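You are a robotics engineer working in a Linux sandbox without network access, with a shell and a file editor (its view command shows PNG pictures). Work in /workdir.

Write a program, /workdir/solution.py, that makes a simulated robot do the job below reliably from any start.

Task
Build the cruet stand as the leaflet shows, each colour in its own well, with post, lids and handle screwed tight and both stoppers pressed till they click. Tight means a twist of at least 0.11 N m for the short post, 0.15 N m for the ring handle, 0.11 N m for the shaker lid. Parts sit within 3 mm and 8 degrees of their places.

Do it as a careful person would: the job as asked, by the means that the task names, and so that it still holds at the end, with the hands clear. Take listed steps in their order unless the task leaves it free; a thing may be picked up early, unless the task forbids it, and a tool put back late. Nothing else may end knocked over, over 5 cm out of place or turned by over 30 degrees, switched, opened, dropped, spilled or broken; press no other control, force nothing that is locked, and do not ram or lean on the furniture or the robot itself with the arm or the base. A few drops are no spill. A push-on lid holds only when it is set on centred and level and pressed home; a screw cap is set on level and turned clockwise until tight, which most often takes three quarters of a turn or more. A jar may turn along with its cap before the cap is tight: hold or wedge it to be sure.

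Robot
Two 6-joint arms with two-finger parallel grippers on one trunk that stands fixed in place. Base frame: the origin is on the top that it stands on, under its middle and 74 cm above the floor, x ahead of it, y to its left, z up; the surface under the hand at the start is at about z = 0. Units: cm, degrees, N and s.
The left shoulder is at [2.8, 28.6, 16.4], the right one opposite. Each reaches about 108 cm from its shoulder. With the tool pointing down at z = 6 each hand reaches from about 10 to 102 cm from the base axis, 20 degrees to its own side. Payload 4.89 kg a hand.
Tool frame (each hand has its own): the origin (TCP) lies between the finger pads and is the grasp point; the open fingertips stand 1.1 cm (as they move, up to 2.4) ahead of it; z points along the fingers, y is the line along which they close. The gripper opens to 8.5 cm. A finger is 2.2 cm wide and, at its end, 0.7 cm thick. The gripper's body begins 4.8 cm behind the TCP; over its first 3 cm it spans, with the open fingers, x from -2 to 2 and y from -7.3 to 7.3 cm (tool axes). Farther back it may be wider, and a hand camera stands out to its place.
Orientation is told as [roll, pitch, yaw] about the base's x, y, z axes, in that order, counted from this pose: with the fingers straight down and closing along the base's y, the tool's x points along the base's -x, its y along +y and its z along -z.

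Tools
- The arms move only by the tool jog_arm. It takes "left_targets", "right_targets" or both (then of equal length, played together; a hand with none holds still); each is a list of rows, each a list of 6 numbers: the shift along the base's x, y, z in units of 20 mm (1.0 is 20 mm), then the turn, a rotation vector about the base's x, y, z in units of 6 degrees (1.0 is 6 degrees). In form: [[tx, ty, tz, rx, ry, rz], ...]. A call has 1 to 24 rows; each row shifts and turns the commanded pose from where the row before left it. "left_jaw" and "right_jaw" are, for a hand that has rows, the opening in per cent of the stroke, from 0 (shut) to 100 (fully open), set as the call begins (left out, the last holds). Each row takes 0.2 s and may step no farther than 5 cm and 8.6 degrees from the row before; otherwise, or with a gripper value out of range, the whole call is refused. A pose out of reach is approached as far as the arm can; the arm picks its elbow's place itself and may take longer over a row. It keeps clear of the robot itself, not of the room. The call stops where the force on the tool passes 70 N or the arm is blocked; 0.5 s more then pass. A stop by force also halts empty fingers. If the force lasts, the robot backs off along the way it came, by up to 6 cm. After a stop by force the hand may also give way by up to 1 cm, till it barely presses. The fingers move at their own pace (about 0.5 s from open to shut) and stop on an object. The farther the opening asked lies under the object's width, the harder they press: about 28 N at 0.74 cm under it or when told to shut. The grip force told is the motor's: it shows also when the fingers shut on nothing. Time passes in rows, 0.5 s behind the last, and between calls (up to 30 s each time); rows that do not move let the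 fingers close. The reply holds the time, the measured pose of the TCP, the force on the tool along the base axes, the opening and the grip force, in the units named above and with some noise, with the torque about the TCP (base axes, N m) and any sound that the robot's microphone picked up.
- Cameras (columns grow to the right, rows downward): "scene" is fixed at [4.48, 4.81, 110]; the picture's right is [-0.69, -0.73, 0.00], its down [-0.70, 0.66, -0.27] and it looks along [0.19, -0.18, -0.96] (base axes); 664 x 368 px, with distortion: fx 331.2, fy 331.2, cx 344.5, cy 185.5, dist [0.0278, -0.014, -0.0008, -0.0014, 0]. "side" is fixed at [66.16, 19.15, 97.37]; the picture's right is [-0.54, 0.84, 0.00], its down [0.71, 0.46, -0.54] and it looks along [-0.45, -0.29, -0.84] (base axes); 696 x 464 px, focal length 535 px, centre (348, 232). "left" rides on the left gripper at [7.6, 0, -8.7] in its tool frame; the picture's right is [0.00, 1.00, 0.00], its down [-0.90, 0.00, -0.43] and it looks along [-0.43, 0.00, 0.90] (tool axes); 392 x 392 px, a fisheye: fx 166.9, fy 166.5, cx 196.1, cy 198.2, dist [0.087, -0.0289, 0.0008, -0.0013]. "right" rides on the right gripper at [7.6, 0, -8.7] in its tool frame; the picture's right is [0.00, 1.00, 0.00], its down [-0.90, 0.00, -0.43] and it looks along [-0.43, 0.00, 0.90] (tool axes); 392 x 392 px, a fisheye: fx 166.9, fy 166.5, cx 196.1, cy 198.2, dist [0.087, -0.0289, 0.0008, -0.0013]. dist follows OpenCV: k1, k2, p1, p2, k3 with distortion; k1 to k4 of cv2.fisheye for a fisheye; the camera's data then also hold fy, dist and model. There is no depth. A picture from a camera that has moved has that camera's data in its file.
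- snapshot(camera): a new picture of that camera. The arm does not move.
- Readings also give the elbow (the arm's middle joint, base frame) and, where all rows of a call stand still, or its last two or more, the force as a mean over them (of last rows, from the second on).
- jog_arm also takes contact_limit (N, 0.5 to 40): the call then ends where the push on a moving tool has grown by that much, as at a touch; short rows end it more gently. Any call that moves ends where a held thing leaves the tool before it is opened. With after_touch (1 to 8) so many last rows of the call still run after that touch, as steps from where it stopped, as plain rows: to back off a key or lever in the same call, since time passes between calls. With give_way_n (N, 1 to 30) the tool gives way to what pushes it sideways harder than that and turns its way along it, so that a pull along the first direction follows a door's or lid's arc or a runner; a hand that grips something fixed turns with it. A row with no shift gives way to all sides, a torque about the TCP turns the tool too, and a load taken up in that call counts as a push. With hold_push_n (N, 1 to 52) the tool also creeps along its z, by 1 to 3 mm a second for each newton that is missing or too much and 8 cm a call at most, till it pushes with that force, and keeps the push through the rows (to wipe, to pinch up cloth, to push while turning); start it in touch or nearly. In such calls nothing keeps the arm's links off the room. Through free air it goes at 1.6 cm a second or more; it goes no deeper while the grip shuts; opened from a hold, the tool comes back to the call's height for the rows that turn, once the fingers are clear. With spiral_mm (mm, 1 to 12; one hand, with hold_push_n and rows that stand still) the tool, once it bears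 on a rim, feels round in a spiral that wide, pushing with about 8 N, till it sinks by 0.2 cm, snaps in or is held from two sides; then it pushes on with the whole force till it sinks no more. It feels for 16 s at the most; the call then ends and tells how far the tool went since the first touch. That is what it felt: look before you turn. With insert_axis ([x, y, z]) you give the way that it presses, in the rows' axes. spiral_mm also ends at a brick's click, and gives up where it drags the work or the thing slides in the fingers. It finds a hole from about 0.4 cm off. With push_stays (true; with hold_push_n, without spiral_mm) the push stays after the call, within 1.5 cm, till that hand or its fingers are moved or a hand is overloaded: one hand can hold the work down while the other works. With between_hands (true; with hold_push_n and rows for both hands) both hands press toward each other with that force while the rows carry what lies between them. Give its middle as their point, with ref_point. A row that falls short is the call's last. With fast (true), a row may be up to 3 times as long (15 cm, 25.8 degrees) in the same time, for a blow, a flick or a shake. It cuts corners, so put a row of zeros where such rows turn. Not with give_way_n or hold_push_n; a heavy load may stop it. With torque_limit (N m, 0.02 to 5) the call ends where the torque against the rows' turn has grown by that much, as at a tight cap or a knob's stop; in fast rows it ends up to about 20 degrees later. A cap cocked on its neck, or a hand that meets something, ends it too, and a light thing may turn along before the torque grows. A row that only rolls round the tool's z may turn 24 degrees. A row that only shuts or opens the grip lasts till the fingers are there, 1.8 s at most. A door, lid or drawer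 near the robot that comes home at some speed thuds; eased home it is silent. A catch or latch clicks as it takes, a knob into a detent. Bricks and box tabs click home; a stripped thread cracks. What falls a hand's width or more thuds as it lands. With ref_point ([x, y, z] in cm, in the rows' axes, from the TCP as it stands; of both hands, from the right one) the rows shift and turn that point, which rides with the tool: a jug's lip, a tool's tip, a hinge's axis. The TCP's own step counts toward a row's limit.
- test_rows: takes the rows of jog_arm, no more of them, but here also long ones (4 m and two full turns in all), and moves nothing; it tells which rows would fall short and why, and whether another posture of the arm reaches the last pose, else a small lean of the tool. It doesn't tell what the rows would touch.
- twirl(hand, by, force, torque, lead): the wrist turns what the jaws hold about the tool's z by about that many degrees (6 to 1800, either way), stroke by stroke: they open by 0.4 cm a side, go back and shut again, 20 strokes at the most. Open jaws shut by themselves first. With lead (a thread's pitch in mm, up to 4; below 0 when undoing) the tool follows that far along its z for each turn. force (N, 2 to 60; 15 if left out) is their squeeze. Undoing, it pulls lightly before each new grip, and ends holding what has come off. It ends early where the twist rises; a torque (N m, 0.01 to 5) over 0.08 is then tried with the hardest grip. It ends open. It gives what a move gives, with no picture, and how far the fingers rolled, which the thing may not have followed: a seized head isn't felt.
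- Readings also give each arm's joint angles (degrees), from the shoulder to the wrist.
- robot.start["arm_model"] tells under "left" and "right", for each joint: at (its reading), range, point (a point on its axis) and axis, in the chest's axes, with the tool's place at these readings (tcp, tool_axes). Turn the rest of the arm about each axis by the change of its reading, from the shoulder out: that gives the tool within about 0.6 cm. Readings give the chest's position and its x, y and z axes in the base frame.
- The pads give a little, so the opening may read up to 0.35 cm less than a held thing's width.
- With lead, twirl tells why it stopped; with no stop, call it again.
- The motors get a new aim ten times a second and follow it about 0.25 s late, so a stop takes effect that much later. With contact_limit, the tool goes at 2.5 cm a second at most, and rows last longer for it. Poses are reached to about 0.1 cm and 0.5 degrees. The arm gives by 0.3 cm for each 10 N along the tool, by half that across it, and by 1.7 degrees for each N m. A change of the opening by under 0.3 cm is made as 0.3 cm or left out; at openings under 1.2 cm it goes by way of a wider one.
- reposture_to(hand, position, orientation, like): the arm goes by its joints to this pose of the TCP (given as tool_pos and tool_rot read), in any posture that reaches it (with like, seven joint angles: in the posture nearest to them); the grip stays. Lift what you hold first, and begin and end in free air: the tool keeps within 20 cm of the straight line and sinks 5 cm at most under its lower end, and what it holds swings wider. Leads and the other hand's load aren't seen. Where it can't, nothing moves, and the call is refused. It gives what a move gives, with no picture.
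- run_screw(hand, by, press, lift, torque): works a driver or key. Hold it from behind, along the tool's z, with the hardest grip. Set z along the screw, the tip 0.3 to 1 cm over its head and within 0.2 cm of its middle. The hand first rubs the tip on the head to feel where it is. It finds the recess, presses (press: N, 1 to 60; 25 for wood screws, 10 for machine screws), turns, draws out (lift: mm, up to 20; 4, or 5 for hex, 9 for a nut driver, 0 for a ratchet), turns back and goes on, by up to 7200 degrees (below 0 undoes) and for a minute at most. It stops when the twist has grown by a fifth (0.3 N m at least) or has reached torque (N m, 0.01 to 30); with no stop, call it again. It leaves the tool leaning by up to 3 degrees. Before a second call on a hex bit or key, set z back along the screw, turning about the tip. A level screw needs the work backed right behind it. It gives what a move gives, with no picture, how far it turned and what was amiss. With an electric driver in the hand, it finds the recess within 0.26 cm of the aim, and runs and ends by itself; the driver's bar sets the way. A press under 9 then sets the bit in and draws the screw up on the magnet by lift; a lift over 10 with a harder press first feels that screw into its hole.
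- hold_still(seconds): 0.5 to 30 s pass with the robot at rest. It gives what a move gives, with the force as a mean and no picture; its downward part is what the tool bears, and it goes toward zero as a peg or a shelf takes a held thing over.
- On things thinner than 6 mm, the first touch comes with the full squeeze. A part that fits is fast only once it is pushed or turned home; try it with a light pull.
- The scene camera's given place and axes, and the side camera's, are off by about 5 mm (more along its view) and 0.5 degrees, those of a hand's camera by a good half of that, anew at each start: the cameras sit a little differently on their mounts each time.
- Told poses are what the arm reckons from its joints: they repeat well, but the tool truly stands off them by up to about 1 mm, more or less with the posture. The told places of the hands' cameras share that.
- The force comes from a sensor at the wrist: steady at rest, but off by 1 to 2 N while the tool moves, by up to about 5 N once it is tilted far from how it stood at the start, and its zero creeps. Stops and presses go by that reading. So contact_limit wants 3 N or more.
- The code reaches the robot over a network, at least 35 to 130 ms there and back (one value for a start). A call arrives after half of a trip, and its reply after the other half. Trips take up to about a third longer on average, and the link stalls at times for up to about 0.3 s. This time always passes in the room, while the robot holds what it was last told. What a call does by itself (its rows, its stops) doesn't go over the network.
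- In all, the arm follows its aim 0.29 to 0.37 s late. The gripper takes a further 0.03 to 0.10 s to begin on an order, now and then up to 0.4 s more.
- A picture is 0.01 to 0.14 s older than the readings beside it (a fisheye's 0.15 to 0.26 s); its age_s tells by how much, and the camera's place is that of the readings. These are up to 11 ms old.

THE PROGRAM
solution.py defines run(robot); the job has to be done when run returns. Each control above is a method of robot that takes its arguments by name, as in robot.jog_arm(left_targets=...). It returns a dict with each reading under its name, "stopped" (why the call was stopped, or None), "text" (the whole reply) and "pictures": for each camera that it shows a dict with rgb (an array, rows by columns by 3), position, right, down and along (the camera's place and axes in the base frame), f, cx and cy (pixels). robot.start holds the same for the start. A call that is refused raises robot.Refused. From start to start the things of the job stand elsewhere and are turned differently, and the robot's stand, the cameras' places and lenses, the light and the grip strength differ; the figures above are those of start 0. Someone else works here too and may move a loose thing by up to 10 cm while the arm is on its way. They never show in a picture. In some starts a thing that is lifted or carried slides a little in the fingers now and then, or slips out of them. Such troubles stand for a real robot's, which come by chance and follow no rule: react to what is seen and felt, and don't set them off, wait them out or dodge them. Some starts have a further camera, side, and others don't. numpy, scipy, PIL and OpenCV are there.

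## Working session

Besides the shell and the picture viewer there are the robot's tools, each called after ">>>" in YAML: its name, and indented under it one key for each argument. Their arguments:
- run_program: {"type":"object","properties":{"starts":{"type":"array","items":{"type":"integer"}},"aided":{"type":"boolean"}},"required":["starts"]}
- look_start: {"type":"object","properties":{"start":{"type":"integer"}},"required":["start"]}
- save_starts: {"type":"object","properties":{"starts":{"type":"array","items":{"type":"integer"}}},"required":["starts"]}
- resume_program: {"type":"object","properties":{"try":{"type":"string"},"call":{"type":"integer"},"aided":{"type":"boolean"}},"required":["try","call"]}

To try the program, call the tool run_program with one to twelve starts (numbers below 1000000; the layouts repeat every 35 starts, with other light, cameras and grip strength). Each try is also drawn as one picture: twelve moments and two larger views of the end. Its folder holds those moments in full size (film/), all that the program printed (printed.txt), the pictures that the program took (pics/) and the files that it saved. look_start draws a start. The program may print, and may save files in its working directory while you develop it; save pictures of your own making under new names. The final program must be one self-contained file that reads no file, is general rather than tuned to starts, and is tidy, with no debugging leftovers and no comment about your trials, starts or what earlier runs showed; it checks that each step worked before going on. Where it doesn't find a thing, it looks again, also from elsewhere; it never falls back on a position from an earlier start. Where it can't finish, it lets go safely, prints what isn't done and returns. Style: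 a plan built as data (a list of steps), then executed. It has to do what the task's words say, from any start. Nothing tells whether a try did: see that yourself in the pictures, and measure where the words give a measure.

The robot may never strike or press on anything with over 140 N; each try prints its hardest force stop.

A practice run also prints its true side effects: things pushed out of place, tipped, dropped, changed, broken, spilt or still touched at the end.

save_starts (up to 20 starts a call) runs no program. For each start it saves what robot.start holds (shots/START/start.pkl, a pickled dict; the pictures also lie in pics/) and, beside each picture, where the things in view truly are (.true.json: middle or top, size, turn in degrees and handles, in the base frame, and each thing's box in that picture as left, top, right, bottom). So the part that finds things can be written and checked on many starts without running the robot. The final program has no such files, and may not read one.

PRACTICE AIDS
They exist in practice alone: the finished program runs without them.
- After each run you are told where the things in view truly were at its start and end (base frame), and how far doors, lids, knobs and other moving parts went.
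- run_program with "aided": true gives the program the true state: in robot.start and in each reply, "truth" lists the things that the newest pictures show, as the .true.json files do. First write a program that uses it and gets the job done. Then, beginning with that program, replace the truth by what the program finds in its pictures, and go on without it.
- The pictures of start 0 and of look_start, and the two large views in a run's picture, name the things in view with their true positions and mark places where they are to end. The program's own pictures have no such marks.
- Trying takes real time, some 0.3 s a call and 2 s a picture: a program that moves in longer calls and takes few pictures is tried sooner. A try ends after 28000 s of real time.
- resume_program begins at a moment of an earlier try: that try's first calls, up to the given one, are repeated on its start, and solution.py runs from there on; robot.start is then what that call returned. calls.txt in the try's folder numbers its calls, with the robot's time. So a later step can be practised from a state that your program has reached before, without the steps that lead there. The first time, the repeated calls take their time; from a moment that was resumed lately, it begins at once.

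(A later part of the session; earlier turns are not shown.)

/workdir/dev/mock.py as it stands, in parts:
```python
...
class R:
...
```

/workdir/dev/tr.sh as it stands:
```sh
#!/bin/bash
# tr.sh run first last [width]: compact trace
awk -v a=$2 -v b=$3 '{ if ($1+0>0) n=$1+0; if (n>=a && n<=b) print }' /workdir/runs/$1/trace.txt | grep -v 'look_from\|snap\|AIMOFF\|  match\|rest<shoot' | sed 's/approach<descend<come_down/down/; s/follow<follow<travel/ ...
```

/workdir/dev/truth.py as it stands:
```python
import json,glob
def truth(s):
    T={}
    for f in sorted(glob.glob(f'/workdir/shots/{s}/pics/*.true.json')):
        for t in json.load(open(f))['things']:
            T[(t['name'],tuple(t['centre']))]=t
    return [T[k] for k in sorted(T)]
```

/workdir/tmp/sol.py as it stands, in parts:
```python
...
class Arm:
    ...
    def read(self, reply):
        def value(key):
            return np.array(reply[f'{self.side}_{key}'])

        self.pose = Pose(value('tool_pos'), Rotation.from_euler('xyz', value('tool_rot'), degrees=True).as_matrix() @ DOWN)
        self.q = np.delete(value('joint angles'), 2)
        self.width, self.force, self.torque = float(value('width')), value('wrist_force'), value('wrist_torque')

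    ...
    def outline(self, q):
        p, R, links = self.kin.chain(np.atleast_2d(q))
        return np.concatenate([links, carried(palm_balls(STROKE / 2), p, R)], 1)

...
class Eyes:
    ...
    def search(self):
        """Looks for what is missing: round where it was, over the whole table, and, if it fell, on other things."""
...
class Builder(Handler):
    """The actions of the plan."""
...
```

```bash
cd /workdir && dev/tr.sh 054_start24 719 750 260 | head -40; grep STOP runs/054_start32/trace.txt | cut -c1-330
```

```text
719 1215 touch<probe<feel_in l [34.6,16.6,8.93] [-0.1,-0.3,-24.4] w4.96 F[0.7,-0.2,0.2] T[0.0,0.03,0.03] ['TOUCH']
720 1216 grip<stand_in_well l [34.6,16.6,8.93] [-0.1,-0.3,-24.4] w5.96 F[0.5,0.0,-0.2] T[-0.03,0.09,0.02] 
721 1218 rise<stand_in_well l [34.5,16.6,16.4] [-0.1,-0.4,-24.3] w5.96 F[0.4,-0.2,-0.6] T[0.03,0.09,0.01] 
# STEP 11 press a stopper into the vinegar cruet
723 1222 travel l [31.98,28.6,50.28] [-0.2,-0.1,0.1] w5.96 F[1.0,0.2,-1.0] T[-0.03,0.16,0.02] 
725 1231 travel r [26.63,32.46,19.05] [-0.8,24.7,-1.8] w4.56 F[-0.3,-1.3,-1.2] T[0.14,0.05,-0.09] 
726 1233 travel r [25.44,33.47,18.43] [-0.1,24.7,0.1] w4.56 F[-0.2,-0.9,-1.5] T[0.07,0.08,-0.07] 
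# check True stopper 1 err[ 0.1  -0.05 -0.05] tilt90 dyaw-86
729 TEST 'right hand would fall short: row 21,22 (row 21: the arm would meet the other arm; short by 0.0 cm and 4.0 degrees; another posture of the arm reaches the last pose)'
731 1242 travel r [21.37,30.84,17.18] [29.9,-20.7,154.3] w3.76 F[-1.8,-0.6,-1.9] T[-0.05,-0.06,0.01] 
732 1246 travel r [23.04,34.13,16.94] [0.1,-20.4,-131.2] w3.76 F[-1.7,-1.0,-0.7] T[0.07,-0.18,0.01] 
# check True stopper 1 err[-0.06 -0.18 -0.05] tilt90 dyaw-89
735 1248 descend<come_down<reach r [22.91,33.98,17.01] [0.1,-20.4,-134.5] w3.76 F[-1.4,-0.7,-0.9] T[0.01,-0.15,0.01] 
736 1253 down r [22.92,34.0,6.22] [0.1,-20.4,-134.4] w3.76 F[-1.2,-1.0,-0.5] T[0.1,-0.11,0.0] 
# check True stopper 1 err[-0.06 -0.18 -0.05] tilt90 dyaw-89
739 1256 down r [23.0,33.99,5.8] [0.4,-20.2,-133.3] w3.76 F[-1.4,-0.6,-0.5] T[0.02,-0.13,0.03] 
740 1258 down r [23.0,34.02,2.9] [0.1,-19.8,-133.1] w3.76 F[-1.5,-0.5,0.0] T[0.05,-0.21,0.06] 
741 1259 grip<close_on<take r [23.0,34.02,2.89] [0.1,-19.8,-133.1] w2.48 F[-1.5,-0.7,0.2] T[0.08,-0.22,0.06] 
742 STOP None ['right hand out of reach,approached as far as the arm can: row 5 (row 5: the arm would meet the other arm; short by 0.5 cm and 0.0 degrees)'] q[-0.1,-25.1,0.0,85.1,60.1,89.8,0.0] [65.5,56.7,0.0,28.4,66.3,83.8,-162.4]
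742 1261 rise<carry<put_down r [23.03,34.04,16.99] [0.1,-19.8,-133.1] w2.48 F[-1.3,-0.8,-1.3] T[0.02,-0.09,0.0] 
# PRINT press a stopper into the vinegar cruet: the right arm stopped: out of reach
743 1262 rise<recover l [31.98,28.6,50.27] [-0.2,-0.1,0.1] w5.96 F[1.1,0.4,-1.1] T[-0.05,0.18,0.03] 
744 STOP None ['right hand out of reach,approached as far as the arm can: row 1 (row 1: the arm would meet the other arm; short by 1.7 cm and 0.0 degrees)'] q[-0.1,-25.1,0.0,85.1,60.1,89.8,0.0] [65.5,56.7,0.0,28.4,66.3,83.8,-162.4]
744 1263 rise<recover r [23.04,34.05,16.98] [0.1,-19.8,-133.1] w2.48 F[-1.3,-0.7,-1.4] T[0.01,-0.1,0.01] 
# PRINT press a stopper into the vinegar cruet: the right arm stopped: out of reach
745 1264 rise<recover l [31.98,28.6,50.27] [-0.2,-0.1,0.1] w5.96 F[1.0,0.3,-0.8] T[-0.03,0.15,0.02] 
746 STOP None ['right hand out of reach,approached as far as the arm can: row 1 (row 1: the arm would meet the other arm; short by 1.8 cm and 0.0 degrees)'] q[-0.1,-25.1,0.0,85.1,60.1,89.8,0.0] [65.5,56.7,0.0,28.4,66.3,83.8,-162.4]
746 1265 rise<recover r [23.04,34.05,16.98] [0.1,-19.8,-133.1] w2.48 F[-1.0,-0.8,-1.5] T[0.02,-0.05,0.0] 
# PRINT press a stopper into the vinegar cruet: the right arm stopped: out of reach
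747 1266 rise<recover l [31.98,28.6,50.27] [-0.2,-0.1,0.1] w5.96 F[0.9,0.3,-1.0] T[-0.04,0.15,0.03] 
748 STOP None ['right hand out of reach,approached as far as the arm can: row 1 (row 1: the arm would meet the other arm; short by 1.8 cm and 0.0 degrees)'] q[-0.1,-25.1,0.0,85.1,60.1,89.8,0.0] [65.5,56.7,0.0,28.4,66.3,83.8,-162.4]
748 1267 rise<recover r [23.04,34.05,16.98] [0.1,-19.8,-133.1] w2.48 F[-1.2,-0.8,-1.3] T[0.03,-0.09,0.0] 
# PRINT press a stopper into the vinegar cruet: the right arm stopped: out of reach
749 1268 rise<recover l [31.98,28.6,50.27] [-0.2,-0.1,0.1] w5.96 F[1.1,0.6,-1.2] T[-0.08,0.18,0.02] 
750 STOP None ['right hand out of reach,approached as far as the arm can: row 1 (row 1: the arm would meet the other arm; short by 1.8 cm and 0.0 degrees)'] q[-0.1,-25.1,0.0,85.1,60.1,89.8,0.0] [65.5,56.7,0.0,28.4,66.3,83.8,-162.4]
750 1269 rise<recover r [23.04,34.05,16.98] [0.1,-19.8,-133.1] w2.48 F[-1.1,-1.0,-1.5] T[0.05,-0.07,-0.01] 
# PRINT press a stopper into the vinegar cruet: the right arm stopped: out of reach
762 STOP None ['right hand out of reach, approached as far as the arm can: row 3 (row 3: the arm would meet the other arm; short by 1.8 cm and 0.0 degrees)'] q[61.8, 19.2, 0.0, 72.8, 92.0, 90.0, -87.8] [-32.0, 1.5, 0.0, 127.3, 38.5, 62.1, -0.3]
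809 STOP None ['right hand out of reach, approached as far as the arm can: row 3 (row 3: the arm would meet the other arm; short by 2.3 cm and 0.0 degrees)'] q[61.9, 19.3, 0.0, 72.8, 91.9, 90.0, -88.4] [-31.8, 0.4, 0.0, 128.1, 38.7, 61.7, 0.0]
918 STOP None ['right hand out of reach, approached as far as the arm can: row 2 (row 2: the arm would meet the other arm; short by 0.9 cm and 0.0 degrees)'] q[62.0, 19.4, 0.0, 72.8, 92.1, 89.8, -88.1] [-30.8, 0.0, 0.0, 128.8, 38.7, 60.8, 0.1]
966 STOP None ['right hand out of reach, approached as far as the arm can: row 2 (row 2: the arm would meet the other arm; short by 0.4 cm and 0.0 degrees)'] q[61.9, 19.3, 0.0, 72.7, 91.8, 90.4, -87.8] [-31.1, 0.4, 0.0, 128.3, 38.7, 61.1, 0.2]
```

```bash
cd /workdir && cat src/20_robot.py; dev/tr.sh 054_start32 755 768 200
```

```text
# ----------------------------------------------------------------------------- the robot's shape

STROKE = 8.53
CAMERA = np.array([7.6, 0.0, -8.7])
TRUNK = [rod([0, 0, 0], [0, 0, 10], 5.4), box([-11, 7.5], [-3.2, 3.2], [8, 13]), rod([0, 0, 11], [-20, 0, 100], 2.8)]


def fingertip(opening):
    """How far the fingertips stand ahead of the TCP."""
    return float(np.interp(opening, [0, 1.72, 3.44, 5.12, 6.84, STROKE], [2.39, 2.43, 2.34, 2.05, 1.67, 1.07]))


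def finger_balls(opening):
    tip, pad, balls = fingertip(opening), opening / 2, []
    for s in (-1, 1):
        for x in (-0.78, 0, 0.78):
            balls.append(beads([x, s * (pad + 0.37), tip - 0.35], [x, s * (pad + 0.45), tip - 1.6], 0.38, 3))
        for x in (-0.6, 0.6):
            balls.append(beads([x, s * (pad + 0.6), tip - 2.3], [x, s * (pad + 0.8), tip - 3.4], 0.6, 2))
        balls.append(beads([0, s * (pad + 0.7), tip - 1.1], [0, s * (pad + 1.0), tip - 3.2], 0.6, 3))
    return np.concatenate(balls)


def palm_balls(opening):
    """The fingers' links, the gripper's body and the camera."""
    tip, pad, balls = fingertip(opening), opening / 2, []
    knuckle = np.interp(opening, [0, STROKE / 2, STROKE], [-6.3, -7.3, -8.7])
    for s in (-1, 1):
        joint = [0, s * (pad + 2.5), tip - 5.1]
        balls.append(beads([0, s * (pad + 1.5), tip - 4.5], joint, 1.1, 2))
        balls.append(beads(joint, [0, s * 5.9, knuckle], 1.15, 4)[1:])
        for x in (-1.2, 1.2):
            balls.append(beads([x, s * (pad + 0.8), tip - 4.3], [x, s * 1.3, -7.0], 0.85, 4))
    balls.append(beads([0, 0, -8.8], [0, 0, -14.0], 4.2, 3))
    balls.append(beads([4.0, 0, -13.0], [6.5, 0, -11.5], 1.6, 2))
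    balls.append(beads([8.0, -0.8, -9.9], [8.0, 0.8, -9.9], 2.4, 2))
    return np.concatenate(balls)


class Kinematics:
    """One arm with the elbow up. The left arm is worked out as the mirror image of a right one."""

    def __init__(self, model, chest):
        point, axis = np.array(model['point']), np.array(model['axis'])
        self.mirror = np.array([1.0, -np.sign(point[0, 1]), 1.0])
        self.base = point[0] + chest

        def across(i, j):
            return np.linalg.norm(np.cross(point[j] - point[i], axis[1]))

        self.upper, self.fore = across(1, 3), across(3, 4)
        self.side = abs((point[5] - point[0]) @ axis[1])
        self.link = abs((point[6] - point[5]) @ axis[5])
        self.length = abs((np.array(model['tcp']) - point[5]) @ axis[6])
        self.low, self.high = np.delete(np.array(model['range']), 2, axis=0).T

    @staticmethod
    def _plane(psi):
        zero = np.zeros_like(psi)
        return np.stack([np.cos(psi), np.sin(psi), zero], -1), np.stack([-np.sin(psi), np.cos(psi), zero], -1)

    def joints(self, p, R):
        """Joint angles (degrees) for many poses; NaN where a pose is out of reach."""
        x, z = R[:, :, 0] * self.mirror, R[:, :, 2] * self.mirror
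        wrist = (p - self.base) * self.mirror - self.length * z
        with np.errstate(invalid='ignore'):
            psi = np.arctan2(wrist[:, 1], wrist[:, 0]) - np.arcsin(self.side / np.hypot(wrist[:, 0], wrist[:, 1]))
            out, lateral = self._plane(psi)
            slope = np.arctan2((z * out).sum(1), z[:, 2]) % (2 * np.pi) - np.pi / 2
            r = (wrist * out).sum(1) - self.link * np.sin(slope)
            h = wrist[:, 2] - self.link * np.cos(slope)
            elbow = np.arccos((r * r + h * h - self.upper ** 2 - self.fore ** 2) / (2 * self.upper * self.fore))
        lift = np.arctan2(r, h) - np.arctan2(self.fore * np.sin(elbow), self.upper + self.fore * np.cos(elbow))
        back = -(np.sin(slope)[:, None] * out + np.cos(slope)[:, None] * UP)
        roll = np.arctan2((np.cross(back, x) * z).sum(1), (back * x).sum(1))
        swing = np.arccos(np.clip((z * lateral).sum(1), -1, 1))
        return np.degrees(np.stack([psi, lift, elbow, lift + elbow + np.pi / 2 - slope, swing, roll], 1))

    def chain(self, q):
        """Tool places, tool axes and the links' balls for many sets of joint angles."""
        psi, lift, elbow, bend, swing, roll = np.radians(q).T
        out, lateral = self._plane(psi)

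        def along(angle):
            return np.sin(angle)[:, None] * out + np.cos(angle)[:, None] * UP

        slope = lift + elbow + np.pi / 2 - bend
        d = along(slope)
        z = np.cos(swing)[:, None] * lateral + np.sin(swing)[:, None] * along(slope + np.pi / 2)
        x = -np.cos(roll)[:, None] * d - np.sin(roll)[:, None] * np.cross(z, d)
        e = self.upper * along(lift)
        w1 = e + self.fore * along(lift + elbow)
        w2 = w1 + self.side * lateral
        w3 = w2 + self.link * d
        balls = np.concatenate([
            beads(5 * lateral, 15.5 * lateral, 6.1, 4),
            beads(13.8 * lateral + 0.15 * e, 13.8 * lateral + 0.85 * e, 5.4, 7),
            beads(e + 15 * lateral, e, 6.4, 4),
            beads(e + 0.15 * (w1 - e), w1, 4.6, 8),
            beads(w1 - 2 * lateral, w2, 4.4, 5),
            beads(w2 - 2.5 * d, w3, 4.4, 4),
            beads(w3 - 2.5 * z, w3 + 8 * z, 4.4, 4)], 1)
        balls[..., :3] = balls[..., :3] * self.mirror + self.base
        x, z = x * self.mirror, z * self.mirror
        return w3 * self.mirror + self.base + self.length * z, np.stack([x, np.cross(z, x), z], 2), balls

    def slack(self, q):
        """Degrees left to the nearest end of a joint's range, or to the wrist's dead point."""
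        room = np.minimum(q - self.low, self.high - q).min(1)
        return np.nan_to_num(np.minimum(room, np.minimum(q[:, 4], 180 - q[:, 4]) - 15), nan=-99.0)
755 1221 travel r [25.1,-21.94,24.44] [154.6,89.8,94.7] w0.81 F[-4.1,-1.7,1.9] T[-0.32,-0.15,-0.67] 
756 1222 settle<hand_over<take_handle r [25.11,-21.94,24.44] [152.9,89.8,93.0] w0.81 F[-4.2,-1.5,1.9] T[-0.32,-0.14,-0.66] 
758 1226 travel l [24.05,-19.97,37.97] [-0.1,0.0,-149.6] w2.63 F[0.1,0.0,-0.4] T[-0.01,0.02,-0.02] 
759 1230 approach<hand_over<take_handle l [24.08,-20.01,31.03] [-0.1,0.0,-149.6] w2.63 F[0.7,-0.7,-0.1] T[0.09,0.09,-0.01] 
760 1231 grip<hand_over<take_handle l [24.09,-20.03,31.04] [0.2,0.0,-149.6] w0.67 F[1.3,-1.9,0.2] T[-0.08,-0.01,-0.01] 
761 1232 grip<hand_over<take_handle r [25.17,-21.97,24.44] [158.0,89.7,98.1] w2.59 F[-4.2,-1.7,2.9] T[-0.34,-0.17,-0.68] 
762 STOP None ['right hand out of reach,approached as far as the arm can: row 3 (row 3: the arm would meet the other arm; short by 1.8 cm and 0.0 degrees)'] q[61.8,19.2,0.0,72.8,92.0,90.0,-87.8] [-32.
762 1234 hand_over<take_handle<fetch r [27.75,-26.44,24.45] [159.3,89.7,99.4] w2.59 F[-4.5,-1.7,2.9] T[-0.34,-0.14,-0.73] 
# PRINT screw the ring handle onto the post: the right arm stopped: out of reach
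763 1234 rise<recover l [24.06,-19.98,32.28] [-0.1,0.0,-149.6] w0.67 F[0.7,-0.2,-2.0] T[0.04,0.09,-0.02] 
764 1235 rise<recover r [27.75,-26.44,24.45] [157.8,89.7,97.9] w2.59 F[-4.5,-1.3,3.1] T[-0.36,-0.15,-0.7] 
765 1236 rise<hand_over<set_down l [24.06,-19.97,32.27] [-0.1,0.0,-149.6] w0.67 F[0.8,-0.5,-1.9] T[0.08,0.11,-0.02] 
767 1240 travel l [31.98,20.02,30.91] [0.0,-0.1,-120.2] w0.67 F[0.2,-0.4,-1.5] T[0.07,0.02,-0.01] 
768 1241 settle<hand_over<set_down l [31.99,20.01,30.92] [0.0,-0.1,-120.2] w0.67 F[0.2,-0.5,-1.6] T[0.09,0.02,-0.02] 
```

```bash
cd /workdir && grep -h "STOP" runs/0[345]*/trace.txt | grep "would meet" | sed 's/.*(row [0-9]*: //' | cut -c1-200 | sort | uniq | head -40; echo; grep -h " TEST " runs/05*/trace.txt | sed 's/.*(row [0-9]*: //; s/;.*//' | sort | uniq -c
```

```text
the arm would meet the other arm; short by 0.4 cm and 0.0 degrees)'] q[61.9, 19.3, 0.0, 72.7, 91.8, 90.4, -87.8] [-31.1, 0.4, 0.0, 128.3, 38.7, 61.1, 0.2]
the arm would meet the other arm; short by 0.5 cm and 0.0 degrees)'] q[-0.1, -25.1, 0.0, 85.1, 60.1, 89.8, 0.0] [65.5, 56.7, 0.0, 28.4, 66.3, 83.8, -162.4]
the arm would meet the other arm; short by 0.9 cm and 0.0 degrees)'] q[62.0, 19.4, 0.0, 72.8, 92.1, 89.8, -88.1] [-30.8, 0.0, 0.0, 128.8, 38.7, 60.8, 0.1]
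the arm would meet the other arm; short by 1.7 cm and 0.0 degrees)'] q[-0.1, -25.1, 0.0, 85.1, 60.1, 89.8, 0.0] [65.5, 56.7, 0.0, 28.4, 66.3, 83.8, -162.4]
the arm would meet the other arm; short by 1.8 cm and 0.0 degrees)'] q[-0.1, -25.1, 0.0, 85.1, 60.1, 89.8, 0.0] [65.5, 56.7, 0.0, 28.4, 66.3, 83.8, -162.4]
the arm would meet the other arm; short by 1.8 cm and 0.0 degrees)'] q[61.8, 19.2, 0.0, 72.8, 92.0, 90.0, -87.8] [-32.0, 1.5, 0.0, 127.3, 38.5, 62.1, -0.3]
the arm would meet the other arm; short by 2.3 cm and 0.0 degrees)'] q[-0.1, -25.1, 0.0, 85.1, 60.1, 89.8, 0.0] [65.5, 56.7, 0.0, 28.2, 66.1, 83.8, -162.4]
the arm would meet the other arm; short by 2.3 cm and 0.0 degrees)'] q[61.9, 19.3, 0.0, 72.8, 91.9, 90.0, -88.4] [-31.8, 0.4, 0.0, 128.1, 38.7, 61.7, 0.0]
the arm would meet the robot's body; short by 0.0 cm and 11.0 degrees)"] q[74.9, 39.6, 0.0, 84.9, 123.9, 90.1, -78.5] [70.5, -24.7, 0.0, 84.7, 59.9, 90.2, 0.6]
the arm would meet the robot's body; short by 0.0 cm and 13.0 degrees)"] q[75.0, 39.2, 0.0, 86.0, 125.5, 89.9, -77.7] [70.5, -24.7, 0.0, 84.7, 59.9, 90.2, 0.6]
the arm would meet the robot's body; short by 0.0 cm and 8.0 degrees)"] q[74.7, 39.2, 0.0, 85.9, 125.1, 90.0, -82.4] [70.5, -24.8, 0.0, 84.8, 60.0, 90.2, 0.6]
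the arm would meet the robot's body; short by 0.0 cm and 9.0 degrees)"] q[74.6, 39.5, 0.0, 85.2, 124.0, 89.8, -81.2] [70.5, -24.8, 0.0, 84.8, 60.0, 90.2, 0.6]
the arm would meet the robot's body; short by 0.4 cm and 0.0 degrees)"] q[70.5, -25.1, 0.0, 85.1, 60.2, 90.4, 0.6] [67.6, 43.3, 0.0, 77.0, 140.6, 75.0, -35.2]
the arm would meet the robot's body; short by 0.5 cm and 0.0 degrees)"] q[-35.0, -25.0, 0.0, 85.0, 60.0, 90.1, 0.0] [-32.2, 1.6, 0.0, 140.7, 86.9, 117.4, -17.7]
the arm would meet the robot's body; short by 0.6 cm and 0.0 degrees)"] q[-35.0, -25.0, 0.0, 85.0, 60.0, 90.1, 0.0] [-32.1, 1.8, 0.0, 140.7, 86.7, 117.5, -17.3]

     14 the arm would meet the other arm
      9 the arm would meet the robot's body
```

```bash
cd /workdir && cat > tmp/g1.py <<'EOF'
import sys; sys.argv=['x']
exec(open('/workdir/dev/mock.py').read().split("if __name__")[0])
import re
for k,run in((24,'054_start24'),(32,'054_start32')):
    B=Builder(R(k)); L,Rr=B.cell.arms
    seen=set()
    for l in open(f'/workdir/runs/{run}/trace.txt'):
        if 'STOP' in l and 'other arm' in l:
            a,b=[np.delete(np.array(eval(x)),2) for x in re.findall(r'\[[-0-9., ]+\]',l.split(' q')[-1])]
            if tuple(b.round(0)) in seen: continue
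            seen.add(tuple(b.round(0)))
            A,Bb=L.outline(a)[0],Rr.outline(b)[0]
            d=np.linalg.norm(A[:,None,:3]-Bb[None,:,:3],axis=-1)-A[:,None,3]-Bb[None,:,3]
            idx=np.dstack(np.unravel_index(np.argsort(d.ravel()),d.shape))[0][:4]
            print(k,[(int(i),int(j),round(float(d[i,j]),1)) for i,j in idx],L.kin.base,Rr.kin.base)
EOF
python3 tmp/g1.py
```

```text
24 [(41, 24, 4.4), (45, 25, 4.5), (41, 25, 4.5), (58, 26, 4.5)] [ 6.  42.  16.4] [  6.  -42.   16.4]
32 [(32, 11, 2.7), (31, 11, 3.2), (33, 11, 3.5), (35, 9, 4.9)] [ 6.  42.  16.4] [  6.  -42.   16.4]
32 [(32, 11, 2.8), (31, 11, 3.3), (33, 11, 3.6), (30, 11, 4.9)] [ 6.  42.  16.4] [  6.  -42.   16.4]
32 [(32, 11, 2.8), (31, 11, 3.3), (33, 11, 3.6), (30, 11, 4.8)] [ 6.  42.  16.4] [  6.  -42.   16.4]
32 [(32, 11, 2.8), (31, 11, 3.3), (33, 11, 3.6), (30, 11, 4.8)] [ 6.  42.  16.4] [  6.  -42.   16.4]
```

```bash
cd /workdir && dev/tr.sh 054_start34 505 705 150 | grep -v "roll<screw<\|grip<screw<\|  screw<screw_lid\| screw<screw_lid\|settle\|travel\|press_on<screw_lid" | sed 's/F\[.*T\[[^,]*,[^,]*,/Tz/' | head -90
```

```text
505 765 grip<take_from_above<fetch l [10.85,-22.19,2.76] [0.3,0.0,-30.1] w3.28 Tz-0.01] 
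506 767 grip<take_from_above<fetch l [10.85,-22.19,2.75] [0.3,0.0,-30.1] w4.28 Tz0.0] 
507 768 roll<take_from_above<fetch l [10.84,-22.18,2.72] [0.1,0.4,-119.9] w4.28 Tz-0.02] 
508 770 grip<close_on<take_from_above l [10.84,-22.18,2.72] [0.0,0.4,-119.8] w3.28 Tz-0.01] 
509 771 rise<carry<bring l [10.82,-22.16,17.22] [0.0,0.4,-119.8] w3.28 Tz-0.03] 
# inhand lid 2 err[ 0.02 -0.01 -0.49] tilt0 dyaw-71
# rim 1 [-0.05  0.39  0.  ] dyaw -0.0 close 94/113 play 0.02
# stand foot err[-0.08  0.03  0.  ] tilt0 dyaw-1 plate err[ 0.02  0.03 -0.  ] tilt0 dyaw-1
514 780 descend<gauge<feel_in l [36.44,6.38,17.17] [0.1,0.7,33.4] w3.25 Tz-0.01] 
515 782 approach<descend<gauge l [36.44,6.37,12.38] [0.1,0.7,33.4] w3.25 Tz0.0] 
517 786 touch<probe<gauge l [36.53,6.41,10.43] [0.0,0.2,33.4] w3.25 Tz0.0] ['TOUCH']
# PRINT     slid 517 lid 2 -0.49
518 787 feel_in<set_on<screw_lid l [36.52,6.38,10.81] [0.0,0.1,33.4] w3.25 Tz-0.01] 
520 790 touch<probe<feel_in l [36.21,6.84,9.84] [0.0,0.2,33.4] w3.25 Tz0.0] ['TOUCH']
522 794 roll<screw_lid l [36.21,6.92,9.62] [-0.3,0.1,-86.6] w3.25 Tz-0.02] 
527 800 grip<shut_on<screw l [36.22,6.9,10.25] [0.2,0.4,33.3] w3.28 Tz-0.02] 
529 804 roll<screw_lid l [36.19,6.85,10.14] [0.0,-0.3,-86.7] w3.28 Tz0.0] 
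534 810 grip<shut_on<screw l [36.21,6.87,10.11] [0.0,0.1,33.2] w3.28 Tz-0.01] 
536 813 roll<screw_lid l [36.2,6.85,10.0] [-0.4,-0.3,-86.2] w3.28 Tz-0.01] 
541 820 grip<shut_on<screw l [36.21,6.89,10.0] [0.3,0.4,33.3] w3.25 Tz-0.01] 
543 824 roll<screw_lid l [36.24,6.87,9.9] [-0.1,-0.1,-86.3] w3.25 Tz-0.01] 
548 830 grip<shut_on<screw l [36.21,6.88,9.89] [0.2,0.3,33.5] w3.28 Tz-0.03] 
550 834 roll<screw_lid l [36.22,6.83,9.79] [-0.1,0.0,-86.7] w3.28 Tz0.01] 
552 836 grip<screw_lid l [36.21,6.83,9.79] [0.0,-0.1,-86.6] w4.28 Tz-0.01] 
553 840 screw_lid l [36.19,6.93,12.46] [0.2,0.4,33.4] w4.28 Tz-0.02] 
555 842 grip<feel_top<press_on l [36.21,6.93,12.55] [0.2,0.4,33.3] w0.0 Tz-0.02] 
556 845 touch<feel_top<press_on l [36.23,6.94,11.36] [0.2,0.4,33.3] w0.0 Tz-0.01] ['TOUCH']
# press height 7.27
564 854 roll<screw_lid l [36.4,6.74,11.3] [0.0,0.0,18.7] w0.0 Tz0.0] 
565 856 roll<screw_lid l [36.39,6.77,11.29] [-0.4,-0.2,3.6] w0.0 Tz0.01] 
566 857 roll<screw_lid l [36.42,6.77,11.26] [-0.2,-0.2,-11.3] w0.0 Tz0.01] 
567 858 roll<screw_lid l [36.43,6.76,11.25] [-0.1,-0.2,-26.3] w0.0 Tz0.11] 
568 860 roll<screw_lid l [36.44,6.74,11.24] [-0.1,-0.3,-41.3] w0.0 Tz0.1] 
569 861 roll<screw_lid l [36.44,6.7,11.24] [0.0,-0.3,-56.1] w0.0 Tz0.09] 
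570 862 screw_lid l [36.18,6.9,12.39] [-0.2,0.1,-56.3] w0.0 Tz-0.02] 
571 866 screw_lid l [36.17,6.89,12.35] [0.3,0.1,33.5] w0.0 Tz-0.02] 
573 868 grip<feel_top<press_on l [36.18,6.87,12.46] [0.3,0.1,33.4] w0.0 Tz-0.03] 
574 870 touch<feel_top<press_on l [36.18,6.86,11.3] [0.3,0.1,33.4] w0.0 Tz-0.02] ['TOUCH']
# press height 7.21
582 880 roll<screw_lid l [36.41,6.7,11.26] [-0.2,0.1,18.7] w0.0 Tz0.05] 
583 881 roll<screw_lid l [36.45,6.61,11.24] [-0.4,-0.3,3.9] w0.0 Tz0.07] 
584 882 roll<screw_lid l [36.46,6.56,11.24] [-0.4,-0.4,-11.1] w0.0 Tz0.11] 
585 884 roll<screw_lid l [36.46,6.58,11.25] [-0.4,-0.6,-26.2] w0.0 Tz0.1] 
586 885 roll<screw_lid l [36.45,6.53,11.25] [-0.3,-0.5,-41.1] w0.0 Tz0.15] 
587 886 roll<screw_lid l [36.44,6.57,11.25] [-0.3,-0.8,-56.3] w0.0 Tz0.12] 
588 888 screw_lid l [36.17,6.94,12.23] [-0.1,-0.1,-56.6] w0.0 Tz-0.03] 
589 891 screw_lid l [36.18,6.88,12.42] [0.1,0.2,33.5] w0.0 Tz0.0] 
591 893 grip<feel_top<press_on l [36.18,6.91,12.49] [0.1,0.2,33.5] w0.0 Tz-0.01] 
592 895 touch<feel_top<press_on l [36.22,6.89,11.31] [0.1,0.2,33.5] w0.0 Tz0.0] ['TOUCH']
# press height 7.22
601 907 roll<screw_lid l [36.44,6.66,11.24] [-0.6,-0.2,18.7] w0.0 Tz0.08] 
602 908 roll<screw_lid l [36.5,6.58,11.23] [-0.6,-0.1,3.7] w0.0 Tz0.09] 
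603 909 roll<screw_lid l [36.5,6.54,11.23] [-0.8,-0.5,-11.3] w0.0 Tz0.09] 
604 910 roll<screw_lid l [36.5,6.5,11.25] [-0.4,-0.7,-26.4] w0.0 Tz0.1] 
605 912 roll<screw_lid l [36.49,6.52,11.25] [-0.6,-0.8,-41.3] w0.0 Tz0.12] 
606 913 roll<screw_lid l [36.41,6.49,11.23] [0.1,-0.9,-56.3] w0.0 Tz0.16] 
607 915 screw_lid l [36.19,6.92,12.02] [0.1,-0.2,-56.6] w0.0 Tz-0.02] 
608 918 screw_lid l [36.18,6.93,12.4] [0.2,0.1,33.2] w0.0 Tz-0.02] 
610 920 grip<feel_top<press_on l [36.19,6.91,12.51] [0.2,0.1,33.1] w0.0 Tz-0.03] 
611 922 touch<feel_top<press_on l [36.19,6.89,11.3] [0.2,0.1,33.1] w0.0 Tz-0.01] ['TOUCH']
# press height 7.21
620 934 roll<screw_lid l [36.46,6.66,11.22] [-0.4,-0.3,18.7] w0.0 Tz0.08] 
621 935 roll<screw_lid l [36.48,6.57,11.24] [-0.6,-0.5,3.7] w0.0 Tz0.1] 
622 936 roll<screw_lid l [36.51,6.52,11.25] [-0.6,-0.5,-11.4] w0.0 Tz0.11] 
623 937 roll<screw_lid l [36.5,6.51,11.24] [-0.6,-0.7,-26.1] w0.0 Tz0.1] 
624 939 roll<screw_lid l [36.46,6.48,11.24] [-0.3,-0.8,-41.5] w0.0 Tz0.08] 
625 940 roll<screw_lid l [36.45,6.51,11.24] [-0.1,-0.9,-56.3] w0.0 Tz0.14] 
626 942 screw_lid l [36.22,6.9,12.05] [0.0,-0.2,-56.6] w0.0 Tz-0.01] 
# PRINT screw a lid onto the salt shaker: the lid 2 does not get tight
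627 943 rise<recover l [36.19,6.94,18.95] [0.0,-0.2,-56.6] w0.0 Tz-0.04] 
628 944 rise<recover r [2.23,-12.99,50.27] [0.0,-0.2,70.0] w0.0 Tz0.0] 
# rim 1 [0.32 0.06 0.  ] dyaw -0.6 close 91/112 play 0.02
# stand foot err[0.04 0.09 0.  ] tilt0 dyaw-0 plate err[ 0.04  0.09 -0.  ] tilt0 dyaw-0
633 951 descend<regrip<set_on l [36.58,6.84,15.71] [0.4,-0.3,48.1] w4.32 Tz0.0] 
634 954 approach<descend<regrip l [36.53,6.87,10.34] [0.4,-0.3,48.1] w4.32 Tz-0.01] 
635 955 grip<shut_on<regrip l [36.53,6.87,10.36] [0.5,-0.3,48.1] w3.25 Tz-0.01] 
637 959 roll<screw_lid l [36.61,6.83,10.34] [0.1,0.5,-71.9] w3.25 Tz0.09] 
642 966 grip<shut_on<screw l [36.59,6.87,10.18] [0.2,0.0,48.0] w3.28 Tz-0.02] 
644 970 roll<screw_lid l [36.59,6.88,10.14] [0.2,0.4,-72.1] w3.28 Tz0.04] 
649 976 grip<shut_on<screw l [36.6,6.87,10.03] [0.0,-0.1,47.8] w3.28 Tz-0.01] 
651 980 roll<screw_lid l [36.64,6.89,10.01] [-0.2,0.3,-72.1] w3.28 Tz0.02] 
656 986 grip<shut_on<screw l [36.6,6.9,9.98] [0.2,-0.2,47.8] w3.25 Tz-0.02] 
658 990 roll<screw_lid l [36.63,6.85,9.96] [-0.1,0.6,-72.0] w3.25 Tz0.08] 
663 996 grip<shut_on<screw l [36.59,6.86,9.87] [0.1,-0.1,48.1] w3.28 Tz-0.01] 
665 1000 roll<screw_lid l [36.62,6.87,9.85] [-0.2,0.4,-72.0] w3.28 Tz0.03] 
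667 1002 grip<screw_lid l [36.61,6.86,9.73] [-0.2,0.4,-72.3] w4.28 Tz-0.02] 
668 1007 screw_lid l [36.6,6.86,12.8] [0.3,-0.4,48.0] w4.28 Tz-0.02] 
670 1009 grip<feel_top<press_on l [36.6,6.86,12.44] [0.3,-0.4,48.0] w0.0 Tz-0.03] 
671 1012 touch<feel_top<press_on l [36.58,6.81,11.3] [0.3,-0.4,48.0] w0.0 Tz0.0] ['TOUCH']
# press height 7.21
```

```bash
cd /workdir && dev/tr.sh 054_start34 556 569 170 | cut -d' ' -f1,3,5-; dev/tr.sh 054_start34 671 704 170 | cut -d' ' -f1,3,5-; grep -h "stand foot" runs/054_start34/trace.txt | tail -8
```

```text
556 touch<feel_top<press_on [36.23,6.94,11.36] [0.2,0.4,33.3] w0.0 F[-0.1,0.1,0.4] T[-0.02,-0.04,-0.01] ['TOUCH']
557 press_on<screw_lid [36.27,6.92,11.35] [0.2,0.3,33.3] w0.0 F[-1.3,0.8,7.6] T[0.03,-0.02,-0.01] 
558 press_on<screw_lid [36.29,6.88,11.36] [0.1,0.3,33.3] w0.0 F[-2.1,1.4,15.4] T[0.07,0.05,-0.02] 
559 press_on<screw_lid [36.3,6.87,11.35] [0.0,0.2,33.3] w0.0 F[-2.3,1.7,22.4] T[0.1,0.05,-0.02] 
560 press_on<screw_lid [36.34,6.83,11.34] [0.0,0.2,33.2] w0.0 F[-2.9,2.5,27.7] T[0.05,0.06,-0.01] 
561 press_on<screw_lid [36.35,6.79,11.32] [-0.1,0.2,33.2] w0.0 F[-3.6,4.0,37.6] T[0.07,0.09,-0.02] 
562 press_on<screw_lid [36.37,6.77,11.31] [-0.2,0.1,33.2] w0.0 F[-4.2,4.2,42.5] T[0.12,0.14,-0.01] 
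563 press_on<screw_lid [36.39,6.76,11.31] [-0.2,0.1,33.3] w0.0 F[-5.2,5.1,47.9] T[0.13,0.16,-0.01] 
# height
564 roll<screw_lid [36.4,6.74,11.3] [0.0,0.0,18.7] w0.0 F[-4.9,4.9,47.9] T[0.13,0.15,0.0] 
565 roll<screw_lid [36.39,6.77,11.29] [-0.4,-0.2,3.6] w0.0 F[-3.8,4.6,47.3] T[0.1,0.24,0.01] 
566 roll<screw_lid [36.42,6.77,11.26] [-0.2,-0.2,-11.3] w0.0 F[-3.5,4.1,46.8] T[0.07,0.1,0.01] 
567 roll<screw_lid [36.43,6.76,11.25] [-0.1,-0.2,-26.3] w0.0 F[-3.3,4.0,46.5] T[0.18,0.06,0.11] 
568 roll<screw_lid [36.44,6.74,11.24] [-0.1,-0.3,-41.3] w0.0 F[-3.8,1.0,46.4] T[0.11,0.23,0.1] 
569 roll<screw_lid [36.44,6.7,11.24] [0.0,-0.3,-56.1] w0.0 F[-4.1,0.4,46.2] T[0.15,0.2,0.09] 
671 touch<feel_top<press_on [36.58,6.81,11.3] [0.3,-0.4,48.0] w0.0 F[-0.1,0.1,1.2] T[-0.04,0.0,0.0] ['TOUCH']
672 press_on<screw_lid [36.62,6.82,11.29] [0.2,-0.2,48.0] w0.0 F[-1.9,-0.5,8.1] T[-0.09,0.08,0.0] 
673 press_on<screw_lid [36.67,6.81,11.28] [0.0,-0.1,48.0] w0.0 F[-2.8,0.9,15.5] T[-0.09,0.08,-0.02] 
674 press_on<screw_lid [36.67,6.78,11.27] [-0.1,-0.3,48.0] w0.0 F[-2.2,2.3,22.4] T[-0.06,0.15,-0.01] 
675 press_on<screw_lid [36.71,6.77,11.26] [-0.1,-0.2,48.0] w0.0 F[-4.3,1.2,27.7] T[-0.06,0.17,0.01] 
676 press_on<screw_lid [36.69,6.77,11.24] [-0.3,-0.3,48.0] w0.0 F[-5.0,2.0,37.7] T[-0.04,0.14,0.02] 
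677 press_on<screw_lid [36.7,6.76,11.23] [-0.3,-0.3,48.0] w0.0 F[-5.9,2.2,42.6] T[-0.03,0.17,0.02] 
678 press_on<screw_lid [36.73,6.74,11.23] [-0.3,-0.2,48.0] w0.0 F[-6.7,2.6,47.0] T[-0.07,0.25,0.03] 
# height
679 roll<screw_lid [36.83,6.59,11.25] [-0.5,-0.3,33.3] w0.0 F[-3.8,0.0,46.3] T[-0.02,0.21,0.09] 
680 roll<screw_lid [36.91,6.56,11.25] [-0.8,-0.4,18.5] w0.0 F[-2.5,-3.0,45.1] T[-0.15,0.16,0.09] 
681 roll<screw_lid [36.91,6.52,11.26] [-0.5,-0.5,3.3] w0.0 F[-0.9,-4.3,45.0] T[-0.15,0.1,0.12] 
682 roll<screw_lid [36.89,6.52,11.26] [-0.7,-0.6,-11.5] w0.0 F[-1.8,-4.9,45.2] T[-0.15,0.29,0.08] 
683 roll<screw_lid [36.87,6.47,11.24] [-0.3,-0.5,-26.6] w0.0 F[-2.1,-4.0,45.3] T[0.0,0.29,0.09] 
684 roll<screw_lid [36.88,6.51,11.24] [-0.2,-0.5,-41.7] w0.0 F[-3.0,-5.8,45.1] T[-0.03,0.3,0.09] 
685 screw_lid [36.62,6.9,12.33] [0.1,0.3,-41.9] w0.0 F[-0.3,0.2,-0.5] T[-0.03,-0.03,-0.03] 
686 screw_lid [36.64,6.9,12.83] [0.2,-0.4,47.8] w0.0 F[-0.3,0.0,0.0] T[0.01,-0.04,-0.04] 
687 feel_top<press_on<screw_lid [36.61,6.9,12.43] [0.3,-0.4,47.7] w0.0 F[-0.3,0.0,0.0] T[0.02,-0.03,0.01] 
688 grip<feel_top<press_on [36.62,6.89,12.43] [0.3,-0.4,47.7] w0.0 F[-0.2,0.2,0.3] T[-0.01,-0.03,0.0] 
689 touch<feel_top<press_on [36.62,6.88,11.32] [0.3,-0.4,47.7] w0.0 F[-0.6,0.1,1.6] T[-0.04,-0.04,0.0] ['TOUCH']
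690 press_on<screw_lid [36.62,6.83,11.3] [0.2,-0.3,47.7] w0.0 F[-2.0,0.8,8.4] T[-0.08,0.0,0.01] 
691 press_on<screw_lid [36.64,6.79,11.28] [0.2,-0.4,47.7] w0.0 F[-2.8,1.7,15.8] T[-0.04,0.03,-0.01] 
692 press_on<screw_lid [36.67,6.79,11.27] [0.0,-0.4,47.7] w0.0 F[-2.9,1.1,22.6] T[0.04,0.05,0.01] 
693 press_on<screw_lid [36.69,6.77,11.26] [-0.1,-0.5,47.7] w0.0 F[-2.8,1.8,30.2] T[0.05,0.07,-0.01] 
694 press_on<screw_lid [36.73,6.75,11.25] [-0.2,-0.5,47.7] w0.0 F[-3.9,2.6,37.4] T[0.07,0.09,0.0] 
695 press_on<screw_lid [36.78,6.74,11.24] [-0.3,-0.4,47.7] w0.0 F[-5.5,1.9,42.6] T[0.06,0.17,0.01] 
696 press_on<screw_lid [36.78,6.73,11.24] [-0.4,-0.4,47.7] w0.0 F[-5.8,2.0,49.7] T[0.04,0.16,0.03] 
697 press_on<screw_lid [36.82,6.71,11.24] [-0.3,-0.3,47.7] w0.0 F[-7.4,2.9,52.4] T[0.02,0.26,0.01] 
# height
698 roll<screw_lid [36.88,6.58,11.21] [-0.5,-0.4,33.3] w0.0 F[-4.2,0.3,51.2] T[-0.08,0.14,0.08] 
699 roll<screw_lid [36.94,6.55,11.24] [-0.6,-0.4,18.3] w0.0 F[-1.9,-2.5,49.7] T[-0.21,0.08,0.08] 
700 roll<screw_lid [36.95,6.52,11.24] [-0.9,-0.5,3.3] w0.0 F[-1.4,-3.9,49.9] T[-0.2,0.13,0.1] 
701 roll<screw_lid [36.9,6.49,11.24] [-0.7,-0.8,-11.8] w0.0 F[-1.5,-4.6,49.6] T[-0.05,0.25,0.08] 
702 roll<screw_lid [36.88,6.52,11.25] [-0.6,-0.7,-26.7] w0.0 F[-3.0,-5.2,50.1] T[-0.07,0.33,0.13] 
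703 roll<screw_lid [36.88,6.49,11.24] [-0.2,-0.5,-41.7] w0.0 F[-4.7,-5.1,50.0] T[-0.02,0.23,0.11] 
704 screw_lid [36.51,6.91,12.13] [0.1,0.2,-41.9] w0.0 F[-0.2,0.4,-0.1] T[-0.04,-0.01,-0.02] 
# stand foot err[-0.03 -0.16  0.  ] tilt0 dyaw-1 plate err[-0.03 -0.06 -0.  ] tilt0 dyaw0
# stand foot err[-0.08  0.03  0.  ] tilt0 dyaw-1 plate err[ 0.02  0.03 -0.  ] tilt0 dyaw-1
# stand foot err[0.04 0.09 0.  ] tilt0 dyaw-0 plate err[ 0.04  0.09 -0.  ] tilt0 dyaw-0
# stand foot err[0.02 0.14 0.  ] tilt0 dyaw0 plate err[ 0.02  0.04 -0.  ] tilt0 dyaw-1
# stand foot err[0.13 0.14 0.  ] tilt0 dyaw0 plate err[ 0.03  0.04 -0.  ] tilt0 dyaw0
# stand foot err[0.13 0.14 0.  ] tilt0 dyaw0 plate err[ 0.13  0.04 -0.  ] tilt0 dyaw-1
# stand foot err[0.06 0.11 0.  ] tilt0 dyaw1 plate err[ 0.06  0.11 -0.  ] tilt0 dyaw-0
# stand foot err[ 0.1  -0.07  0.  ] tilt0 dyaw1 plate err[ 0.1  -0.07 -0.  ] tilt0 dyaw-0
```

```bash
cd /workdir && cat > tmp/tw.py <<'EOF'
import glob,re,sys,numpy as np
for f in sorted(glob.glob('runs/05[2-9]_*/trace.txt')+glob.glob('runs/06*/trace.txt')):
    out=[];cur=None
    for l in open(f):
        if l.startswith('# STEP'): step=l.split()[2]; out.append('|' ) if step in('7','8') else 0
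        if l.startswith('# press height') and step in('7','8'): cur=[]
        elif cur is not None and 'roll<screw_lid' in l and ' w0.0' in l:
            cur.append(float(re.search(r'T\[([^\]]*)\]',l).group(1).split(',')[2]))
            if len(cur)==6: out.append('%.2f'%np.median(cur[-4:])); cur=None
    print(f.split('/')[1],*out)
EOF
python3 tmp/tw.py
```

```text
052_start20 | 0.03 0.17 | 0.20
052_start21 |
052_start23 | 0.21 | 0.17
052_start24
052_start25 | 0.13 | 0.13
052_start26 | 0.11 0.15 | 0.08 0.11
052_start27 | 0.12 | 0.11 0.12 0.14
052_start28 | 0.13 0.15 0.16 | 0.14 0.15 0.17
053_start30 | 0.19 | 0.18
053_start31 | 0.22 | 0.17
054_start21 | 0.17 | 0.15
054_start24 | 0.21 | 0.17
054_start25 | 0.17 | 0.17
054_start26 | 0.11 0.13 | 0.11
054_start32 | 0.20 | 0.17
054_start33 | 0.18 | 0.19
054_start34 | 0.11 0.12 0.14 | 0.10 0.11 0.11 0.11 0.09 0.11
054_start9 | 0.08 0.12 0.11 0.14 | 0.10 0.12
```

```bash
cd /workdir && sed -n 668,673p runs/054_start34/calls.txt | cut -c1-200; cat > solution.py <<'EOF'
import numpy as np
np.set_printoptions(precision=2,suppress=True,linewidth=170)
def run(robot):
    h='left'
    def jog(rows,**k):
        r=robot.jog_arm(**{h+'_targets':[[x/2 for x in a[:3]]+[x/6 for x in a[3:]] for a in rows]},**k)
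        if r['stopped']: print('stopped',r['stopped'])
        return r
    def F(r): return np.array(r[h+'_wrist_force'])
    def T(r): return np.array(r[h+'_wrist_torque'])
    def tr(tag):
        t=robot.snapshot(camera='scene')['truth']+robot.snapshot(camera=h)['truth']
        o={}
        for x in t:
            if x['name'] in('salt shaker','cruet stand foot','guard plate') or x['name']=='shaker lid' and x['centre'][0]>34: o[x['name'][:5]]=(x['centre'][:2],x['yaw'])
        print(tag,o)
    Z=[0]*6
    def idle():
        v=[T(jog([Z,Z]))[2] for _ in range(8)]; print('idle %.3f sd %.3f'%(np.mean(v),np.std(v))); return np.mean(v)
    def trial(force,lat=(0,0),n=8):
        jog([[0,0,.3,0,0,0]]*2); i=idle()
        r=jog([[0,0,-.2,0,0,0]]*8,contact_limit=4); d=np.zeros(3)
        for _ in range(14):
            if F(r)[2]>force-2: break
            s=min(.03*(force-F(r)[2]),.3); r=jog([[0,0,-s/2,0,0,0]]*2); d[2]-=s
        if any(lat): r=jog([[lat[0]/3,lat[1]/3,0,0,0,0]]*3); d[:2]+=lat
        tr('before'); out=[]
        for _ in range(n):
            r=jog([[0,0,0,0,0,-5]]*3); out.append(T(r)[2]-i)
        print(force,lat,'F',F(r),np.array(out),'mean %.3f'%np.mean(out[2:])); tr('after')
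        jog([[0,0,-d[2]/4,0,0,0]]*4); jog([[0,0,.3,0,0,0]]+[[-d[0],-d[1],0,0,0,0]]+[[0,0,0,0,0,15]]*n)
    trial(48); trial(63); trial(50,(-.3,.3)); trial(50,(.3,-.3))
EOF
```

```text
668 1006.8 s jog_arm
669 1007.7 s jog_arm
670 1009.1 s jog_arm
671 1011.5 s jog_arm
672 1012.7 s jog_arm
673 1014.0 s jog_arm
```

>>> resume_program:
  try: "054_start34"
  call: 671
  aided: true

```text
start 34: the program ran to its end; ended at 1150 s after 129 calls; force stops 0; side effects: none; picture: runs/055_start34/film.png
truly, at the start (base frame, cm): cruet stand foot middle [33.3, 2.9, 1.6], turned -175.0 degrees; guard plate middle [44.9, -47.2, 0.9], turned 37.0 degrees; oil cruet middle [52.9, -12.9, 5.9], turned 83.0 degrees; vinegar cruet middle [28.7, 19.7, 5.9], turned -105.0 degrees; salt shaker middle [20.9, -12.3, 3.5], turned 97.0 degrees; pepper shaker middle [52.0, 1.5, 3.5], turned -167.0 degrees; toothpick cup middle [43.1, -25.5, 3.1], turned -165.0 degrees; short post middle [33.4, -8.4, 0.9], turned -172.0 degrees; ring handle middle [43.0, 20.8, 0.6], turned 141.0 degrees; shaker lid middle [10.8, -22.2, 0.9], turned 62.0 degrees; shaker lid middle [9.5, -7.9, 0.9], turned -62.0 degrees; cruet stopper middle [34.4, -15.4, 1.3], turned 71.0 degrees; cruet stopper middle [41.2, 14.1, 1.3], turned -120.0 degrees; parts block middle [48.0, 13.5, 1.2], turned -90.0 degrees; leaflet middle [71.2, -17.0, 13.3], turned -88.0 degrees
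truly, at the end (base frame, cm): cruet stand foot middle [33.9, 3.3, 1.6], turned -178.0 degrees; guard plate middle [33.9, 3.3, 5.5], turned -178.0 degrees; oil cruet middle [52.9, -12.9, 5.9], turned 83.0 degrees; vinegar cruet middle [28.7, 19.7, 5.9], turned -105.0 degrees; salt shaker middle [37.0, 7.0, 4.7], turned 130.0 degrees; pepper shaker middle [30.5, 6.8, 4.7], turned 87.0 degrees; toothpick cup middle [33.9, -0.9, 4.3], turned -164.0 degrees; short post middle [33.9, 3.3, 4.7], turned -25.0 degrees; ring handle middle [43.0, 20.8, 0.6], turned 141.0 degrees; shaker lid middle [37.0, 7.0, 8.1], turned -53.0 degrees; shaker lid middle [30.5, 6.8, 8.1], turned 62.0 degrees; cruet stopper middle [34.4, -15.4, 1.3], turned 71.0 degrees; cruet stopper middle [41.2, 14.1, 1.3], turned -120.0 degrees; parts block middle [48.0, 13.5, 1.2], turned -90.0 degrees; leaflet middle [71.2, -17.0, 13.3], turned -88.0 degrees
idle -0.030 sd 0.007
stopped stopped in row 5 (left hand): the force on the tool changed by as much as was asked; the commanded pose now lies on the row's line, as far along as the tool got
before {'cruet': ([33.6, 3.1], -177.0), 'guard': ([33.6, 3.1], -178.0), 'salt ': ([36.7, 6.8], 178.0), 'shake': ([36.8, 6.7], 0.0)}
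48 (0, 0) F [-4.5 -7.  47.6] [0.11 0.09 0.1  0.14 0.14 0.12 0.13 0.14] mean 0.128
after {'cruet': ([33.6, 3.1], -177.0), 'guard': ([33.6, 3.2], -178.0), 'salt ': ([36.7, 7.0], 167.0), 'shake': ([36.7, 7.1], -12.0)}
idle -0.024 sd 0.007
stopped stopped in row 7 (left hand): the force on the tool changed by as much as was asked; the commanded pose now lies on the row's line, as far along as the tool got
before {'cruet': ([33.7, 3.1], -178.0), 'guard': ([33.7, 3.2], -179.0), 'salt ': ([36.8, 6.8], 166.0), 'shake': ([36.9, 6.7], -12.0)}
63 (0, 0) F [-7.2 -7.7 60. ] [0.11 0.08 0.13 0.13 0.15 0.17 0.18 0.2 ] mean 0.164
after {'cruet': ([33.7, 3.2], -178.0), 'guard': ([33.7, 3.3], -178.0), 'salt ': ([36.8, 7.0], 154.0), 'shake': ([36.9, 7.1], -29.0)}
idle -0.019 sd 0.003
stopped stopped in row 7 (left hand): the force on the tool changed by as much as was asked; the commanded pose now lies on the row's line, as far along as the tool got
before {'cruet': ([33.7, 3.2], -178.0), 'guard': ([33.8, 3.2], -179.0), 'salt ': ([36.9, 6.9], 154.0), 'shake': ([36.9, 6.9], -29.0)}
50 (-0.3, 0.3) F [-3.7 -4.2 48.5] [0.12 0.14 0.16 0.1  0.09 0.08 0.11 0.13] mean 0.110
after {'cruet': ([33.8, 3.2], -178.0), 'guard': ([33.8, 3.3], -178.0), 'salt ': ([36.8, 7.1], 136.0), 'shake': ([36.8, 7.2], -48.0)}
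idle -0.018 sd 0.007
stopped stopped in row 7 (left hand): the force on the tool changed by as much as was asked; the commanded pose now lies on the row's line, as far along as the tool got
before {'cruet': ([33.8, 3.2], -178.0), 'guard': ([33.8, 3.3], -180.0), 'salt ': ([37.1, 6.8], 136.0), 'shake': ([37.2, 6.7], -47.0)}
50 (0.3, -0.3) F [-8.2 -7.4 48.8] [0.05 0.11 0.11 0.12 0.12 0.11 0.15 0.14] mean 0.123
after {'cruet': ([33.9, 3.3], -178.0), 'guard': ([33.9, 3.3], -179.0), 'salt ': ([37.1, 7.1], 130.0), 'shake': ([37.1, 7.1], -53.0)}
```

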